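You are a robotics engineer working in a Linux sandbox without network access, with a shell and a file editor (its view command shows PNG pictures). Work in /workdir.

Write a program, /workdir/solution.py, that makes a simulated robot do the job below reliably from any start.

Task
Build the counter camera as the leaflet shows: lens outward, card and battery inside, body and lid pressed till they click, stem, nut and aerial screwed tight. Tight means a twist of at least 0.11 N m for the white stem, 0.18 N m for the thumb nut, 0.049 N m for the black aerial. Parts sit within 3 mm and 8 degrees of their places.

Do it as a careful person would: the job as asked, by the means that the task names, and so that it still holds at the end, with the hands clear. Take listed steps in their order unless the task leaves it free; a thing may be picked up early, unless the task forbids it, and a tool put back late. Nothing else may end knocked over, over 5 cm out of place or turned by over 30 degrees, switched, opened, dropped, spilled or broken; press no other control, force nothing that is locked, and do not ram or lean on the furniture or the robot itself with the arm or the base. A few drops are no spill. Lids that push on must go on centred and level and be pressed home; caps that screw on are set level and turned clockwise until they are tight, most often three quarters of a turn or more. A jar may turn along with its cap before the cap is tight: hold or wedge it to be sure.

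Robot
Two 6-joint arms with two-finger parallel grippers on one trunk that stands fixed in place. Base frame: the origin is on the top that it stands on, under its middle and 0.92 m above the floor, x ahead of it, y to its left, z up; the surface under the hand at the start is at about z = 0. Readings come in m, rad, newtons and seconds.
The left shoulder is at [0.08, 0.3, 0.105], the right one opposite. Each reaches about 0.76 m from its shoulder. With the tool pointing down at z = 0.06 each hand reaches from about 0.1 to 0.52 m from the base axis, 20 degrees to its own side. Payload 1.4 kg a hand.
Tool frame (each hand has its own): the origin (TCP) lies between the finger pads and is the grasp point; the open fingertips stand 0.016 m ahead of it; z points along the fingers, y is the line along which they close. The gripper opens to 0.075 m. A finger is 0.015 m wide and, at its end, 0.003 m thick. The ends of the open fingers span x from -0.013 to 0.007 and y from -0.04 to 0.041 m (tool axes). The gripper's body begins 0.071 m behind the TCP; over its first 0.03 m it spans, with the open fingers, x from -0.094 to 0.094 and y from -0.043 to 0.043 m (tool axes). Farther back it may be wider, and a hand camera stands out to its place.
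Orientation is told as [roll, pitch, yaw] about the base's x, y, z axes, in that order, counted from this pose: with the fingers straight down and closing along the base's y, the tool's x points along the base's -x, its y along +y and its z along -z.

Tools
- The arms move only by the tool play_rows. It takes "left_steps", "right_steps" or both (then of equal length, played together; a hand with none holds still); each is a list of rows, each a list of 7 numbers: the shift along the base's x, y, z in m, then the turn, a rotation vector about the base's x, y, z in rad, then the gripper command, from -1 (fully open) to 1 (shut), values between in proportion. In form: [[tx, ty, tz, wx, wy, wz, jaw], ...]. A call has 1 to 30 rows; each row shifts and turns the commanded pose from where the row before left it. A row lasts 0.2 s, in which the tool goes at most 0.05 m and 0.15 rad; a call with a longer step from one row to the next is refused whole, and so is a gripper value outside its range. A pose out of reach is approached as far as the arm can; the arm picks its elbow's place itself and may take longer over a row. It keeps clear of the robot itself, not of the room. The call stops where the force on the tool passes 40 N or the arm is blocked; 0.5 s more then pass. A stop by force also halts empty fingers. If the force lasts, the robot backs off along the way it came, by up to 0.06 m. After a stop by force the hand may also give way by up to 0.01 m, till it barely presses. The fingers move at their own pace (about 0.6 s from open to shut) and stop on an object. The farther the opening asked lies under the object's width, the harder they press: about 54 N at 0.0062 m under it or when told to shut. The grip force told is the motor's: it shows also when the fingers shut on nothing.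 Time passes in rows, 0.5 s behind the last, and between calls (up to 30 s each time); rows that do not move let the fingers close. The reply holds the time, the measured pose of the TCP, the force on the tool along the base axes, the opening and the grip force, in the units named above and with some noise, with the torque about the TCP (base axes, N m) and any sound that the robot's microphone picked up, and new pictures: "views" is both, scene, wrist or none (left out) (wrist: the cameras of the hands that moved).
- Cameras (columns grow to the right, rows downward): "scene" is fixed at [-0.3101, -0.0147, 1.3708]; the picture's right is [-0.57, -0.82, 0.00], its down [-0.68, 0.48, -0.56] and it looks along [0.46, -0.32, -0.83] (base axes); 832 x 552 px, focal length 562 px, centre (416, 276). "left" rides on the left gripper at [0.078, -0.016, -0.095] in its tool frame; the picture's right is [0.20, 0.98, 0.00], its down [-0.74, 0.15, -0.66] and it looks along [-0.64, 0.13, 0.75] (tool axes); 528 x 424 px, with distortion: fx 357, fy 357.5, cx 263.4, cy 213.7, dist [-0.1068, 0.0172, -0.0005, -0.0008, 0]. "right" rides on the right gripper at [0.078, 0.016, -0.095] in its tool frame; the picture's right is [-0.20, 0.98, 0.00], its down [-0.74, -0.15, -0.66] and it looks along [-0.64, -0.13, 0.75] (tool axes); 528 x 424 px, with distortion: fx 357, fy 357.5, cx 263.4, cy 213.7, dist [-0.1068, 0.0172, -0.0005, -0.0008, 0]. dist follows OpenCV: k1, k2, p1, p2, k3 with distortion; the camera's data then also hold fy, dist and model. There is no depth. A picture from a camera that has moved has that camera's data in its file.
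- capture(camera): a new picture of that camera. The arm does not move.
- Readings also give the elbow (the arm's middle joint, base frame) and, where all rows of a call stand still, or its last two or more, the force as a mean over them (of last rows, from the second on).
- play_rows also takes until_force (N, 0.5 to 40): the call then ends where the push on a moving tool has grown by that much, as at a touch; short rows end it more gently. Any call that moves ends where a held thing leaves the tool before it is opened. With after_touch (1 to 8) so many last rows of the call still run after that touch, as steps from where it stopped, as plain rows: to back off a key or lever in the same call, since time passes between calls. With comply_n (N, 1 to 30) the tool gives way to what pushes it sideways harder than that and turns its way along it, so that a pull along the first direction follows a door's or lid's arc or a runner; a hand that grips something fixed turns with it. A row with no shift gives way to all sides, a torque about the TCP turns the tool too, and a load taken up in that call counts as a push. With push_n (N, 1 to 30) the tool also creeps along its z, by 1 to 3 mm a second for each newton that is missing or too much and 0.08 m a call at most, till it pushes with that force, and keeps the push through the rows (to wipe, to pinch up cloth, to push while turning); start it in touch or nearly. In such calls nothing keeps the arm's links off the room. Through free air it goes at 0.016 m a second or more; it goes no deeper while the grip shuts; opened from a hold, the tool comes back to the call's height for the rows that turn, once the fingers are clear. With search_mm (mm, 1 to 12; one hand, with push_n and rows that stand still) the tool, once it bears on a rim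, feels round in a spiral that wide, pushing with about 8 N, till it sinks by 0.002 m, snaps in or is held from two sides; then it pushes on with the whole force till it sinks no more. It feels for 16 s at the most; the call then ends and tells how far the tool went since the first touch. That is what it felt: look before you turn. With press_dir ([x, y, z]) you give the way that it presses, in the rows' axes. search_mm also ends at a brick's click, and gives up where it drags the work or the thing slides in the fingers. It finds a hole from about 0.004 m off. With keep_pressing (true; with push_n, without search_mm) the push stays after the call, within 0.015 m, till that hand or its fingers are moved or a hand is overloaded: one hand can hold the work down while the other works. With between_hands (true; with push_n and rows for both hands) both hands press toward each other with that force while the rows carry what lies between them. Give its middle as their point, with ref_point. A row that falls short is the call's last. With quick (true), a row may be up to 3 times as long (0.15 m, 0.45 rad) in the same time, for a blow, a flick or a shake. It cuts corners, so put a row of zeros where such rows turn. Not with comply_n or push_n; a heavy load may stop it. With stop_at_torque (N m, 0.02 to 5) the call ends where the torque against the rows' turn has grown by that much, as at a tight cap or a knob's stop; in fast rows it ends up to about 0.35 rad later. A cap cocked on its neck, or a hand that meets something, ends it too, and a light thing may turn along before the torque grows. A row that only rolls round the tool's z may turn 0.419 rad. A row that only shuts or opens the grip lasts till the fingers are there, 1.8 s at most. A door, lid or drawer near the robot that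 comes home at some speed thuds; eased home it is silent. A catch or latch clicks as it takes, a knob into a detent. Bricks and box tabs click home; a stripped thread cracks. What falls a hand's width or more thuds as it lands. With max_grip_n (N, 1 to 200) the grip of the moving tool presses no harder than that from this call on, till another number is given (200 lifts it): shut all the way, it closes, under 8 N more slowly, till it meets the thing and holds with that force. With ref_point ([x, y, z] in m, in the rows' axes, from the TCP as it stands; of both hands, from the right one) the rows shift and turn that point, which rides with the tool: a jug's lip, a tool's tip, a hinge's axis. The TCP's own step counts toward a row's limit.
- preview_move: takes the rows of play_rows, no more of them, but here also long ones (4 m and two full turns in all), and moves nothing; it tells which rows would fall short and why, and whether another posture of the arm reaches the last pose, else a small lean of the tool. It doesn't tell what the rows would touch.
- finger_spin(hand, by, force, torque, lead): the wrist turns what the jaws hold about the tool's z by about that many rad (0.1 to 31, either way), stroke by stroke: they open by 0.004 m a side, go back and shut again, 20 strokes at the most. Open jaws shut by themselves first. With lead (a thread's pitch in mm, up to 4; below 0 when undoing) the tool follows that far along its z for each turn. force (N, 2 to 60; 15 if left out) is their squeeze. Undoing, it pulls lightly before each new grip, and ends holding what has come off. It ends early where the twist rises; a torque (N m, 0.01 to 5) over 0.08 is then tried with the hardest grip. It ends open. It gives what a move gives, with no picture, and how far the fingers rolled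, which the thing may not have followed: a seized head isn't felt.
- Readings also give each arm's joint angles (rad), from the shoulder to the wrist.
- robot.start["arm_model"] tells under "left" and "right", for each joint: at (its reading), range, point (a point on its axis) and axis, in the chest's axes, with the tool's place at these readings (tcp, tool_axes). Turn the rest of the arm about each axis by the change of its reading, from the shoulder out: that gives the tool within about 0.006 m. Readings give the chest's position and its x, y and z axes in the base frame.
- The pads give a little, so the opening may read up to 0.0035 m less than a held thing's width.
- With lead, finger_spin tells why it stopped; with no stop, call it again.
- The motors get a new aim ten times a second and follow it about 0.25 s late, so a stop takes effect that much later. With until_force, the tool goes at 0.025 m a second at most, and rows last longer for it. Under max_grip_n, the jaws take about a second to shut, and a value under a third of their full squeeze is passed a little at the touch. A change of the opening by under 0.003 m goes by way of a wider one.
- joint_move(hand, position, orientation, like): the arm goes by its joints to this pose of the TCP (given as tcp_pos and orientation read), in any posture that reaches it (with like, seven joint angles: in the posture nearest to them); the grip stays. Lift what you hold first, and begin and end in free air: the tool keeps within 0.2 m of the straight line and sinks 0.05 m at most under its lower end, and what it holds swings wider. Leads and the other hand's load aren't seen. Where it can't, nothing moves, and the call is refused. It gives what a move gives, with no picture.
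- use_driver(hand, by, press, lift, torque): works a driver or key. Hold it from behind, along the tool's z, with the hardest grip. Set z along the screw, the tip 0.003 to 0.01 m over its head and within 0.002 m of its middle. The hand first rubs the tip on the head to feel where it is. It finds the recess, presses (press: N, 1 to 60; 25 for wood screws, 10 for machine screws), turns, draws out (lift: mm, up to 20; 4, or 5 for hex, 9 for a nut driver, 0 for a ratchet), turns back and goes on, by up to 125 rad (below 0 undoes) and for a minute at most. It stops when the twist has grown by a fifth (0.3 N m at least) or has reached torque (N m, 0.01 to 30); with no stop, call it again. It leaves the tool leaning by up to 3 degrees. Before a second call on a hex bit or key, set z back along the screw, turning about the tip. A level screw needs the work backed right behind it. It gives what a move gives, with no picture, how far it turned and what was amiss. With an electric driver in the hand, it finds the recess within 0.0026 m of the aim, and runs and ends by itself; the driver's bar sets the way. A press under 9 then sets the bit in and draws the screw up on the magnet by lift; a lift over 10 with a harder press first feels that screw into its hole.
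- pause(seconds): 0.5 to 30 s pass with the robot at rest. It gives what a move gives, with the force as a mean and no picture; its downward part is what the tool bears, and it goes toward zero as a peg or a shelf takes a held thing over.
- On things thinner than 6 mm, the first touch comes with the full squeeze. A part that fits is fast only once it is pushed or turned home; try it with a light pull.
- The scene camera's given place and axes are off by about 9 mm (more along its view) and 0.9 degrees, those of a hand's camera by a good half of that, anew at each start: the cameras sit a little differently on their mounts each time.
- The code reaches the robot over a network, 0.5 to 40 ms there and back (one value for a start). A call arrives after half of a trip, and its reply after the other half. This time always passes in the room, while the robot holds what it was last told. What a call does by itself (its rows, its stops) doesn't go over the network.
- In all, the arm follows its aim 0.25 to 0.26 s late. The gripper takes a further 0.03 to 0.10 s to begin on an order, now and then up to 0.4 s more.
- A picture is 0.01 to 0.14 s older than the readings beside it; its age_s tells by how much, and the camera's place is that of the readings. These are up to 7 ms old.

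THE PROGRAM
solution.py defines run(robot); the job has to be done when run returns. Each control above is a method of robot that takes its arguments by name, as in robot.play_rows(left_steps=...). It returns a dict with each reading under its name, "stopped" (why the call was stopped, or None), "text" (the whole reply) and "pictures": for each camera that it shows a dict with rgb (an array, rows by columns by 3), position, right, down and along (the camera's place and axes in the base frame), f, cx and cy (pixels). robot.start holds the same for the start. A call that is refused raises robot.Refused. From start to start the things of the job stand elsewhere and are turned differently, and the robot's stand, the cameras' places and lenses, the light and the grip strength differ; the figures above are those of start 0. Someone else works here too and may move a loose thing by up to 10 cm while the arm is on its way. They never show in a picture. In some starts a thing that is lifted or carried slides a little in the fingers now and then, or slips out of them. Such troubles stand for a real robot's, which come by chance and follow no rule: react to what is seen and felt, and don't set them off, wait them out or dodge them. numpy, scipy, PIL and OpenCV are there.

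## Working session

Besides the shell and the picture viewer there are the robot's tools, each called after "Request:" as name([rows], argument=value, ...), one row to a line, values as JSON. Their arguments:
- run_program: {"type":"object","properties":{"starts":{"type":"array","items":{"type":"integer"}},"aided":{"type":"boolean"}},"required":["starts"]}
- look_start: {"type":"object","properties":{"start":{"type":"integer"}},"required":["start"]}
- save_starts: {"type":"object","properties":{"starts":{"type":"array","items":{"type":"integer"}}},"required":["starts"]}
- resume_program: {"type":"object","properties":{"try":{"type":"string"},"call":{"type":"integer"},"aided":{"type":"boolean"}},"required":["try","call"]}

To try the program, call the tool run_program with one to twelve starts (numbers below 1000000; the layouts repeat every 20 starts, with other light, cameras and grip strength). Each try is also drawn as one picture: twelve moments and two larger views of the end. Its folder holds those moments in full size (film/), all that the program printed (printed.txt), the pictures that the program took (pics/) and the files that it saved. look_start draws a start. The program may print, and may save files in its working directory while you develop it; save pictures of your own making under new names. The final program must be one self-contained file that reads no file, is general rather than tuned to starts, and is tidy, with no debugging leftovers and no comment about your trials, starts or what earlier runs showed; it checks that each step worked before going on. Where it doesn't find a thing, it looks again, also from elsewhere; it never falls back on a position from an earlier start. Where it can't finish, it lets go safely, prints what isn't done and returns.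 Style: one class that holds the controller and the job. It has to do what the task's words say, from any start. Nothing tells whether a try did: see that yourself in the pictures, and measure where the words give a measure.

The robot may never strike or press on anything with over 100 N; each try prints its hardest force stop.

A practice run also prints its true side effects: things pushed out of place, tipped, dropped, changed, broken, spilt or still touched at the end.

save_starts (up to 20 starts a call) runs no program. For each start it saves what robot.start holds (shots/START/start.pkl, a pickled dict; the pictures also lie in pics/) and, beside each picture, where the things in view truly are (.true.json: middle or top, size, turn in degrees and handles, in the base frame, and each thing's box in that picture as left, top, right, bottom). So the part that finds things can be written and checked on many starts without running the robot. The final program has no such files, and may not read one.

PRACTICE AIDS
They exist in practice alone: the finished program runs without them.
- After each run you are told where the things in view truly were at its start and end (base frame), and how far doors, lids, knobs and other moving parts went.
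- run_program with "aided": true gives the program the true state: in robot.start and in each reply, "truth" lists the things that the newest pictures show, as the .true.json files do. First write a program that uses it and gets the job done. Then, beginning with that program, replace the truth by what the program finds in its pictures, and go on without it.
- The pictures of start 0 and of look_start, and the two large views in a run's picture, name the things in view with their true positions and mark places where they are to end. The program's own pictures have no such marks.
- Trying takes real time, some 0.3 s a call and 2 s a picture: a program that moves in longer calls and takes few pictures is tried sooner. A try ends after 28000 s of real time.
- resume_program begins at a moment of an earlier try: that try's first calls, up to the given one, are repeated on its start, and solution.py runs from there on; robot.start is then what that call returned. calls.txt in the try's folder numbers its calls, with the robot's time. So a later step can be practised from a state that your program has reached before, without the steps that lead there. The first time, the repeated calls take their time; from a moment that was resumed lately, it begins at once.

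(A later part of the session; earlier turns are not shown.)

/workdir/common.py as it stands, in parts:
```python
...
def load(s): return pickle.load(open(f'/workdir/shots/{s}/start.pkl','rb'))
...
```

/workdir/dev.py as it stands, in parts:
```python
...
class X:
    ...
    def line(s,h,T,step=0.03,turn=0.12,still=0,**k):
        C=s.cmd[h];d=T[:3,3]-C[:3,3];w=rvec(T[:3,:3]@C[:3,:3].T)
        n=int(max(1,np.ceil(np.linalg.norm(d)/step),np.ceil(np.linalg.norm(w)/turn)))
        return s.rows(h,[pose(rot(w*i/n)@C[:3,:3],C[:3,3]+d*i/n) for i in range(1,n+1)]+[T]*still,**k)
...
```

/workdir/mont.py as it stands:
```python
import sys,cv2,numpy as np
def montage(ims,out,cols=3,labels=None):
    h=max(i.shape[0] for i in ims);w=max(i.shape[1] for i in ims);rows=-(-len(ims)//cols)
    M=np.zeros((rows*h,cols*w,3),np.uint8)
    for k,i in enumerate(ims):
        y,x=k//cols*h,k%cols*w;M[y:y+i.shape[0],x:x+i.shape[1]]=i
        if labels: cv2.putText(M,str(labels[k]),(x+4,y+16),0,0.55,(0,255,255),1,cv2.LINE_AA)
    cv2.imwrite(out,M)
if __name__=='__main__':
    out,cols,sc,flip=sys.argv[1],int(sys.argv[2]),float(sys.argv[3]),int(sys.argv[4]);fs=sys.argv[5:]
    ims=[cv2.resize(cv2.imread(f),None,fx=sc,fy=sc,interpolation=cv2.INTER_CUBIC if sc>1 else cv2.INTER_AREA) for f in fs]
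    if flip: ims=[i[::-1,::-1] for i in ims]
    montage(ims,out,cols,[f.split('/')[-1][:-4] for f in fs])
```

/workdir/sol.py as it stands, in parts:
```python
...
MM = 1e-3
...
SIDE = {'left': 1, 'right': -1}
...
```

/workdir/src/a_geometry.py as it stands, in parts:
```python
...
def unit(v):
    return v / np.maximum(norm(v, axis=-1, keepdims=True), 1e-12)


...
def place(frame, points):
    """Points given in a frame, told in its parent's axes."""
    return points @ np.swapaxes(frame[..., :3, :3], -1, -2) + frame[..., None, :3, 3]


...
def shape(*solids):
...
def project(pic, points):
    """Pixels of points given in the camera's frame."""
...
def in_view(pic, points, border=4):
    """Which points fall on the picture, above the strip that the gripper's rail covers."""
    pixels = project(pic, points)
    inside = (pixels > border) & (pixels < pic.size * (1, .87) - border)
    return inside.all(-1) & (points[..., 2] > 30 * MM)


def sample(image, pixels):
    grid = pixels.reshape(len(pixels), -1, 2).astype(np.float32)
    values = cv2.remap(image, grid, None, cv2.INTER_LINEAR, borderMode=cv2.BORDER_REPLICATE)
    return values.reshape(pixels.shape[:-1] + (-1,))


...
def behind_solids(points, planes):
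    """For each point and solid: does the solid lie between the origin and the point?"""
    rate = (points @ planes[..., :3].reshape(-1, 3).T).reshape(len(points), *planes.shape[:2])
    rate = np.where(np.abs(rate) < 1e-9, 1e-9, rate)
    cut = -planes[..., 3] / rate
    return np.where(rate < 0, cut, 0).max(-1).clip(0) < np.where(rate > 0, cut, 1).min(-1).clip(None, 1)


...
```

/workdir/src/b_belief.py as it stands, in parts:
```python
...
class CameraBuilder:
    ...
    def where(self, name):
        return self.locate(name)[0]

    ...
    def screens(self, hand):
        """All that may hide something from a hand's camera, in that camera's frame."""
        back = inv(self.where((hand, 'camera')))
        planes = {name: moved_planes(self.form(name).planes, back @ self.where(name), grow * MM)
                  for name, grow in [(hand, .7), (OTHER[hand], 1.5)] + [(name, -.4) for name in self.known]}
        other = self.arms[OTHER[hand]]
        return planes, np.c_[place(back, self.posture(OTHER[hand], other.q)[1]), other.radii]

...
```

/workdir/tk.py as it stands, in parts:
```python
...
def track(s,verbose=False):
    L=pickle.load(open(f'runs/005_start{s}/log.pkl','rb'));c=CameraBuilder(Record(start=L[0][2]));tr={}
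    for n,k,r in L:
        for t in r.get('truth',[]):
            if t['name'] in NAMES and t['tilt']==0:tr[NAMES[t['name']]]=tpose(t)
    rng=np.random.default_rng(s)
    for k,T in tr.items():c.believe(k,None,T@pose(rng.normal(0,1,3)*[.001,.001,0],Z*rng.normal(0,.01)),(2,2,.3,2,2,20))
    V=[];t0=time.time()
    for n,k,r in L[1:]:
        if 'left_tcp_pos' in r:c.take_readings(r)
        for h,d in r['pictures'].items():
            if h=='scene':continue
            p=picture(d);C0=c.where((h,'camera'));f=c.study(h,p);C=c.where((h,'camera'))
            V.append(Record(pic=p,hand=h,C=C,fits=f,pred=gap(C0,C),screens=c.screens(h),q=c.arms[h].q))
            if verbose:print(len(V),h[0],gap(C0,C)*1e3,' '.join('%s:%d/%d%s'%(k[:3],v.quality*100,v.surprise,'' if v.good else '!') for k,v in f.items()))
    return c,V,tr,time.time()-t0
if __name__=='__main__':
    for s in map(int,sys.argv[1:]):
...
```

```bash
cd /workdir; export OMP_NUM_THREADS=1; cat > t2.py <<'E'
from tk import *
out=[]
for s in map(int,sys.argv[2:]):
    c,V,tr,t=track(s)
    print(s,'pred',*[np.median(np.abs([v.pred for v in V if v.hand==h][10:] or [[0]*6]),0)*1480 for h in SIDE])
    print('  ',{k:'%d/%d'%(sum(v.fits[k].good for v in V if k in v.fits),sum(k in v.fits for v in V)) for k in ['left','right']+list(tr)})
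    for i,v in enumerate(V):
        out.append(Record(run=s,hand=v.hand,data=dict(rgb=v.pic.rgb,f=v.pic.focal[0],fy=v.pic.focal[1],cx=v.pic.centre[0],cy=v.pic.centre[1],dist=v.pic.dist),screens=v.screens,
          M={k:f.frame for k,f in v.fits.items() if f.good},C=v.C,obj={k:c.where(k) for k in tr}))
pickle.dump(out,open(sys.argv[1],'wb'))
E
(python t2.py /tmp/va.pkl 0 9 16 &  python t2.py /tmp/vb.pkl 8 12 23; wait)
cat > rect.py <<'E'
from tk import *
from mont import montage
V=pickle.load(open('/tmp/va.pkl','rb'))+pickle.load(open('/tmp/vb.pkl','rb'))
def lens(d):return Record(focal=np.array([d['f'],d['fy']]),centre=np.array([d['cx'],d['cy']]),dist=d['dist'],size=np.array([528,424]))
def rect(k,o,u,v,ur,vr,sel,sc=9,gain=1):
    us=np.arange(*ur,1/sc);vs=np.arange(vr[1],vr[0],-1/sc);G=(np.array(o)+us[None,:,None]*u+vs[:,None,None]*v)*MM;acc=0;n=0
    for w in V:
        if k not in w.M:continue
        M=w.M[k];eye=inv(M)[:3,3]-np.array(o)*MM
        if not sel(unit(eye),norm(eye)):continue
        P=place(M,G.reshape(-1,3));L=lens(w.data);C=P.reshape(G.shape)[::len(vs)//6,::len(us)//6].reshape(-1,3)
        if in_view(L,C).mean()<.9 or behind_solids(C,np.vstack([p for q,p in w.screens[0].items() if q!=k])).any(1).mean()>.1:continue
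        im=sample(w.data['rgb'].astype(np.float32),project(L,P).reshape(*G.shape[:2],2));acc=acc+np.log(im+10)/norm(eye)**3;n+=1/norm(eye)**3
    im=acc/n;lo,hi=np.percentile(im,[.5,99.5]);im=((im-lo)/(hi-lo)*255).clip(0,255).astype(np.uint8)[...,::-1].copy()
    for a in range(int(np.ceil(ur[0]/5)*5),ur[1],5):x=int((a-ur[0])*sc);cv2.line(im,(x,0),(x,10),(0,255,255));cv2.putText(im,str(a),(x-8,24),0,.4,(0,255,255))
    for a in range(int(np.ceil(vr[0]/5)*5),vr[1],5):y=int((vr[1]-a)*sc);cv2.line(im,(0,y),(10,y),(0,255,255));cv2.putText(im,str(a),(12,y+4),0,.4,(0,255,255))
    return im
if __name__=='__main__':
    ims=[rect('body',(0,0,67),X,Y,(-32,32),(-38,42),lambda e,d:e[2]>.6 and d<.26,8),rect('body',(0,0,61),X,Y,(-32,32),(-38,42),lambda e,d:e[2]>.5 and d<.26,8),
      rect('arm',(0,0,13.6),X,Y,(-32,32),(-62,18),lambda e,d:e[2]>.6 and d<.3,8),
      rect('body',(28,0,0),Y,Z,(-44,44),(-10,80),lambda e,d:e[0]>.55 and e[2]<.7,5.8),rect('body',(0,38.3,0),X,Z,(-44,44),(-10,80),lambda e,d:e[1]>.55 and e[2]<.7,5.8),rect('body',(0,-33,0),X,Z,(-44,44),(-10,80),lambda e,d:e[1]<-.55 and e[2]<.7,5.8)]
    montage(ims,'v/a.png',3)
E
python rect.py
```

```text
0 pred [0.4 0.4 0.6 2.1 1.3 1.8] [0.4 0.3 0.8 2.  1.8 1.2]
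   {'left': '44/44', 'right': '40/44', 'foot': '64/64', 'arm': '25/28', 'card': '34/35', 'battery': '39/40', 'stem': '35/36', 'nut': '34/34', 'body': '52/52', 'lid': '26/26', 'aerial': '39/39', 'board': '50/54', 'block': '37/37'}
9 pred [0.3 0.2 0.5 2.  1.5 1.6] [0.5 0.3 0.5 2.7 2.  1.7]
   {'left': '41/41', 'right': '40/40', 'foot': '33/34', 'card': '31/33', 'battery': '46/46', 'stem': '29/30', 'nut': '37/39', 'body': '44/44', 'lid': '45/47', 'aerial': '31/32', 'board': '19/43', 'block': '44/44'}
16 pred [0.2 0.4 0.4 1.4 1.9 1.4] [0.4 0.2 0.4 1.9 2.1 1.2]
   {'left': '44/44', 'right': '29/29', 'foot': '53/53', 'card': '16/20', 'battery': '16/16', 'stem': '31/32', 'nut': '29/35', 'body': '33/33', 'lid': '33/37', 'aerial': '37/38', 'block': '27/28', 'board': '26/47'}bash:  1954 Killed                     python t2.py /tmp/vb.pkl 8 12 23
Traceback (most recent call last):
  File "/workdir/rect.py", line 3, in <module>
    V=pickle.load(open('/tmp/va.pkl','rb'))+pickle.load(open('/tmp/vb.pkl','rb'))
                                                        ~~~~^^^^^^^^^^^^^^^^^^^^
FileNotFoundError: [Errno 2] No such file or directory: '/tmp/vb.pkl'
```

View /workdir/v/a.png

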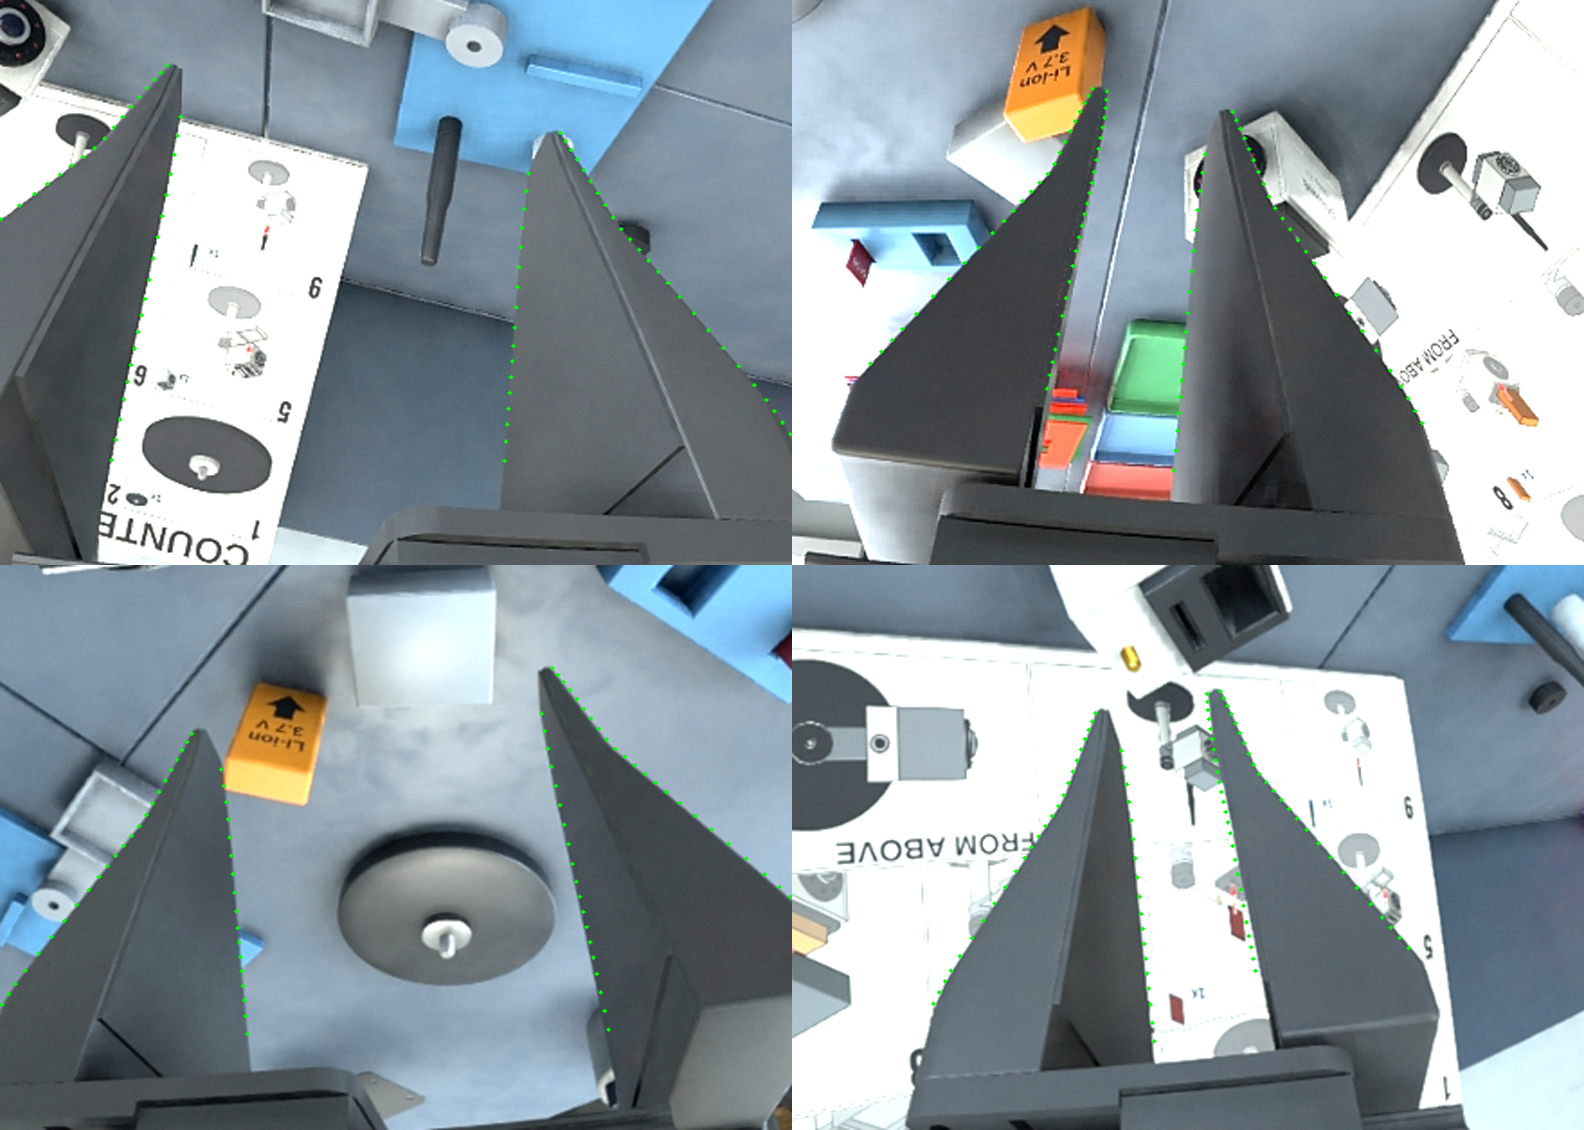

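```bash
cd /workdir; export OMP_NUM_THREADS=1; sed -i 's/            V.append(Record(pic=p/            p.tone=p.slopes=p.ridges=None;V.append(Record(pic=p/' tk.py; python t2.py /tmp/vb.pkl 8 12 23 && python rect.py
```

```text
8 pred [0.2 0.3 0.4 0.7 1.  0.9] [0.4 0.4 0.5 2.  2.3 1.1]
   {'left': '41/41', 'right': '40/40', 'foot': '37/37', 'card': '23/24', 'battery': '56/56', 'stem': '38/38', 'nut': '29/31', 'body': '59/59', 'lid': '46/46', 'aerial': '44/45', 'board': '52/57', 'block': '33/33'}
12 pred [0.4 0.3 0.5 1.8 1.4 1.1] [0.4 0.3 0.5 1.8 1.9 1.4]
   {'left': '42/42', 'right': '42/42', 'foot': '60/61', 'arm': '50/50', 'card': '22/27', 'stem': '34/35', 'nut': '42/42', 'body': '29/34', 'lid': '40/43', 'aerial': '41/42', 'board': '54/62', 'battery': '18/18', 'block': '34/34'}
23 pred [0.3 0.3 0.5 1.9 1.5 1.8] [0.2 0.4 0.7 1.1 2.  1.4]
   {'left': '41/41', 'right': '41/41', 'foot': '25/25', 'arm': '57/58', 'card': '19/20', 'battery': '31/31', 'stem': '35/36', 'nut': '23/24', 'body': '51/51', 'lid': '54/54', 'aerial': '42/43', 'board': '48/50', 'block': '29/29'}
```

View /workdir/v/a.png

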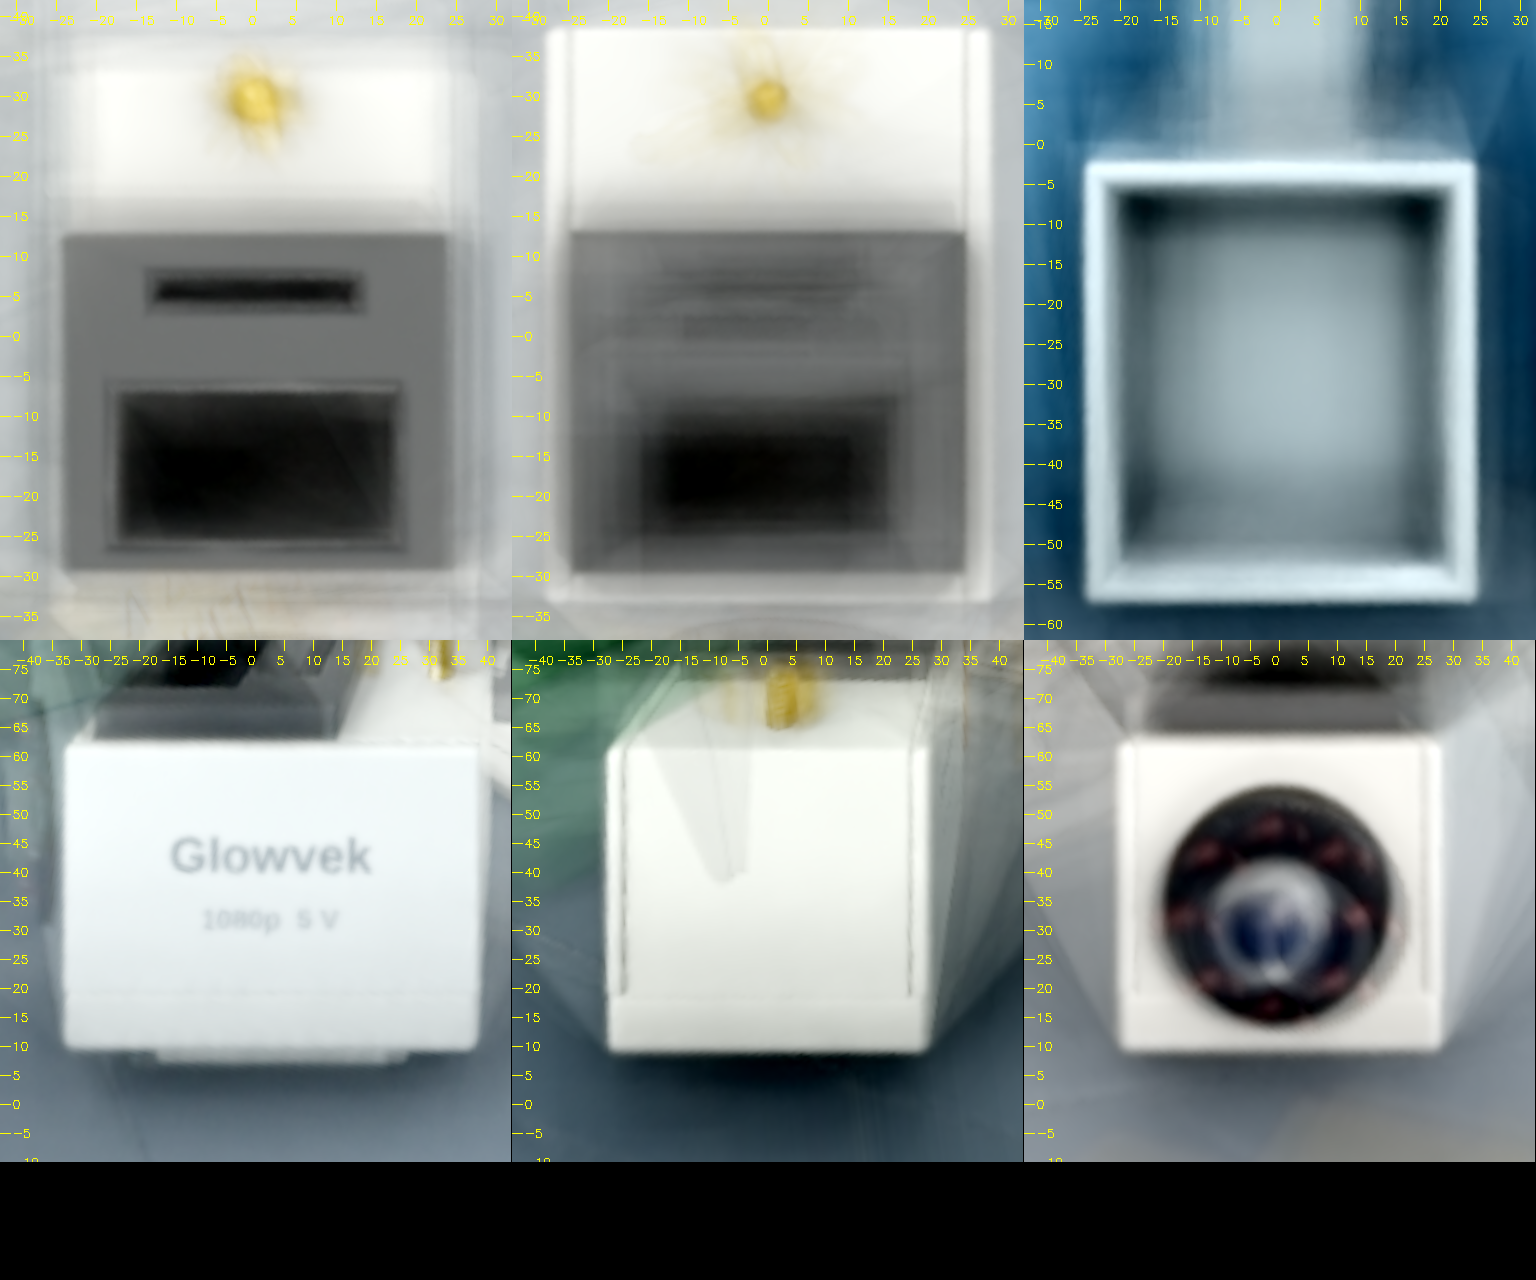

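```bash
cd /workdir; python - <<'E'
import pickle,numpy as np
np.set_printoptions(linewidth=200,suppress=True,precision=1,floatmode='fixed',sign=' ')
R=[pickle.load(open(f'runs/004_start{s}/rec.pkl','rb')) for s in(0,8)]
for i in range(26):
    print(R[0][i][0][:3],'%5.0f'%((R[0][i][1][0]-R[0][22][1][0])*1e3),*[' '.join('%5.1f'%v for v in (r[i][1]-r[i][2])*1e3)+' |' for r in R])
E
```

```text
all     4   6.1   1.4  -0.5   3.1  10.1   7.1 |   4.4   6.7  -2.3   4.5   6.0   8.4 |
all     8   4.0   4.0  -4.4   4.8   6.2  12.0 |   2.8   4.3  -3.9  -0.3   2.1   7.7 |
all    12   5.0   3.8  -5.6   1.5   6.9   6.0 |   5.7   3.1  -0.9   0.6   5.7   6.7 |
all    16   2.9   0.9  -4.8   3.5   3.7   2.8 |   5.1   5.4  -4.6   4.0   6.2   3.0 |
all    24   4.0   4.0  -6.7   5.8   7.8   4.8 |   0.5   6.3  -8.8   5.3   5.7   3.3 |
all    32   0.1   2.8  -4.2   2.6   5.7   3.8 |   2.6   5.4 -10.1   6.0   5.7   4.2 |
all    28  -3.4  -0.2  -1.5   2.1  -1.0  -3.8 |  -2.6   0.1  -5.0  -0.0  -4.5  -3.0 |
all    24  -2.9  -4.0   2.3   0.2  -4.2  -2.2 |  -1.3  -4.7  -1.1  -2.8  -3.5  -3.6 |
all    20  -3.8  -2.9   0.8  -2.3  -4.4  -5.0 |  -5.4  -3.6   1.2  -1.3  -7.5  -5.6 |
all    16  -7.3  -5.0   2.8  -3.7  -8.8 -10.5 |  -6.1  -5.5   2.5  -2.5  -6.4  -3.3 |
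all    12  -3.0  -6.1   3.8  -4.1  -4.5  -5.1 |  -2.4  -8.0   3.2  -2.9  -6.7  -8.5 |
all     8  -4.0  -9.5   6.1  -2.3  -7.5  -5.0 |  -4.2  -7.9   2.1  -2.7  -5.1  -1.3 |
all     4  -2.0  -8.5   5.4  -4.5  -1.9  -0.0 |  -6.1  -8.9   3.3  -7.3  -5.7  -2.2 |
all     0  -4.0  -9.9   6.4  -5.7  -4.5  -0.0 |  -8.5  -6.8   5.6  -7.6 -11.7 -12.5 |
all    -8  -4.8  -3.1   3.5  -1.1  -8.6  -5.8 |  -4.4  -8.0   6.6  -6.0  -4.7  -9.4 |
all   -16  -1.5  -5.4   5.8  -5.6  -3.6  -1.6 |  -2.9  -6.1   3.4  -1.5  -3.6  -2.0 |
all   -12  -2.0  -3.4   3.3   0.8   3.3   4.9 |   1.8  -0.1  -2.0   4.9   3.9   1.8 |
all    -8   1.4  -3.1   2.7   0.2   4.3   2.4 |   0.1   1.5  -3.6   3.8   4.0   0.1 |
all    -4   0.9  -0.4  -0.5  -0.6   2.6   0.9 |   0.3  -2.2   0.3   2.4   2.4  -0.7 |
all     0   0.4  -0.9   1.6   2.4   2.0   1.4 |   2.5  -0.8  -1.9   3.9   5.0   0.5 |
all     4   1.4   1.8  -1.2   3.2   4.6   1.4 |   2.1   1.5  -3.9   4.3   5.9   4.1 |
all     8   3.5   5.6  -5.6   4.5   8.4   2.5 |   3.5   2.4  -4.9   4.9   7.1   8.5 |
all     0  -0.7  -3.0   4.0  -5.1  -1.9  -1.7 |  -0.2  -3.9   2.1  -2.3  -1.3  -5.2 |
pau     0  -0.4  -2.8   3.8  -5.1  -1.9  -1.4 |   0.0  -3.6   1.9  -2.3  -1.3  -5.0 |
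pau     0  -0.4  -2.8   3.8  -5.1  -1.9  -1.4 |   0.0  -3.6   1.9  -2.3  -1.3  -5.0 |
pau     0  -0.4  -2.8   3.3  -4.7  -1.9  -1.4 |   0.0  -3.6   1.9  -2.3  -1.3  -5.0 |
```

```bash
cd /workdir; export OMP_NUM_THREADS=1; python - <<'E'
from tk import *
from mont import montage
V=pickle.load(open('/tmp/va.pkl','rb'))
def lens(d):return Record(focal=np.array([d['f'],d['fy']]),centre=np.array([d['cx'],d['cy']]),dist=d['dist'],size=np.array([528,424]))
c=[]
for w in V:
    P=place(inv(w.C),np.array([[0,0,0.],[0,0,.12]]));L=lens(w.data)
    if in_view(L,P,20).all():c.append((abs(project(L,P)[0,0]-264),w))
c.sort(key=lambda a:a[0]);print(len(c));ims=[]
for _,w in c[:3]:
    im=w.data['rgb'][...,::-1].copy();a=np.linspace(0,6.28,40)
    for z in(0,.1,.2):
        for u,v in project(lens(w.data),place(inv(w.C),np.c_[.06*np.cos(a),.06*np.sin(a),z+0*a])):cv2.circle(im,(int(u),int(v)),1,(0,255,0),-1)
    ims.append(im[::-1,::-1])
for s in(3,9,15):ims.append(cv2.resize(cv2.imread(f'shots/{s}/pics/000_scene.png'),(528,350)))
montage(ims,'v/a.png',3)
E
```

```text
18
```

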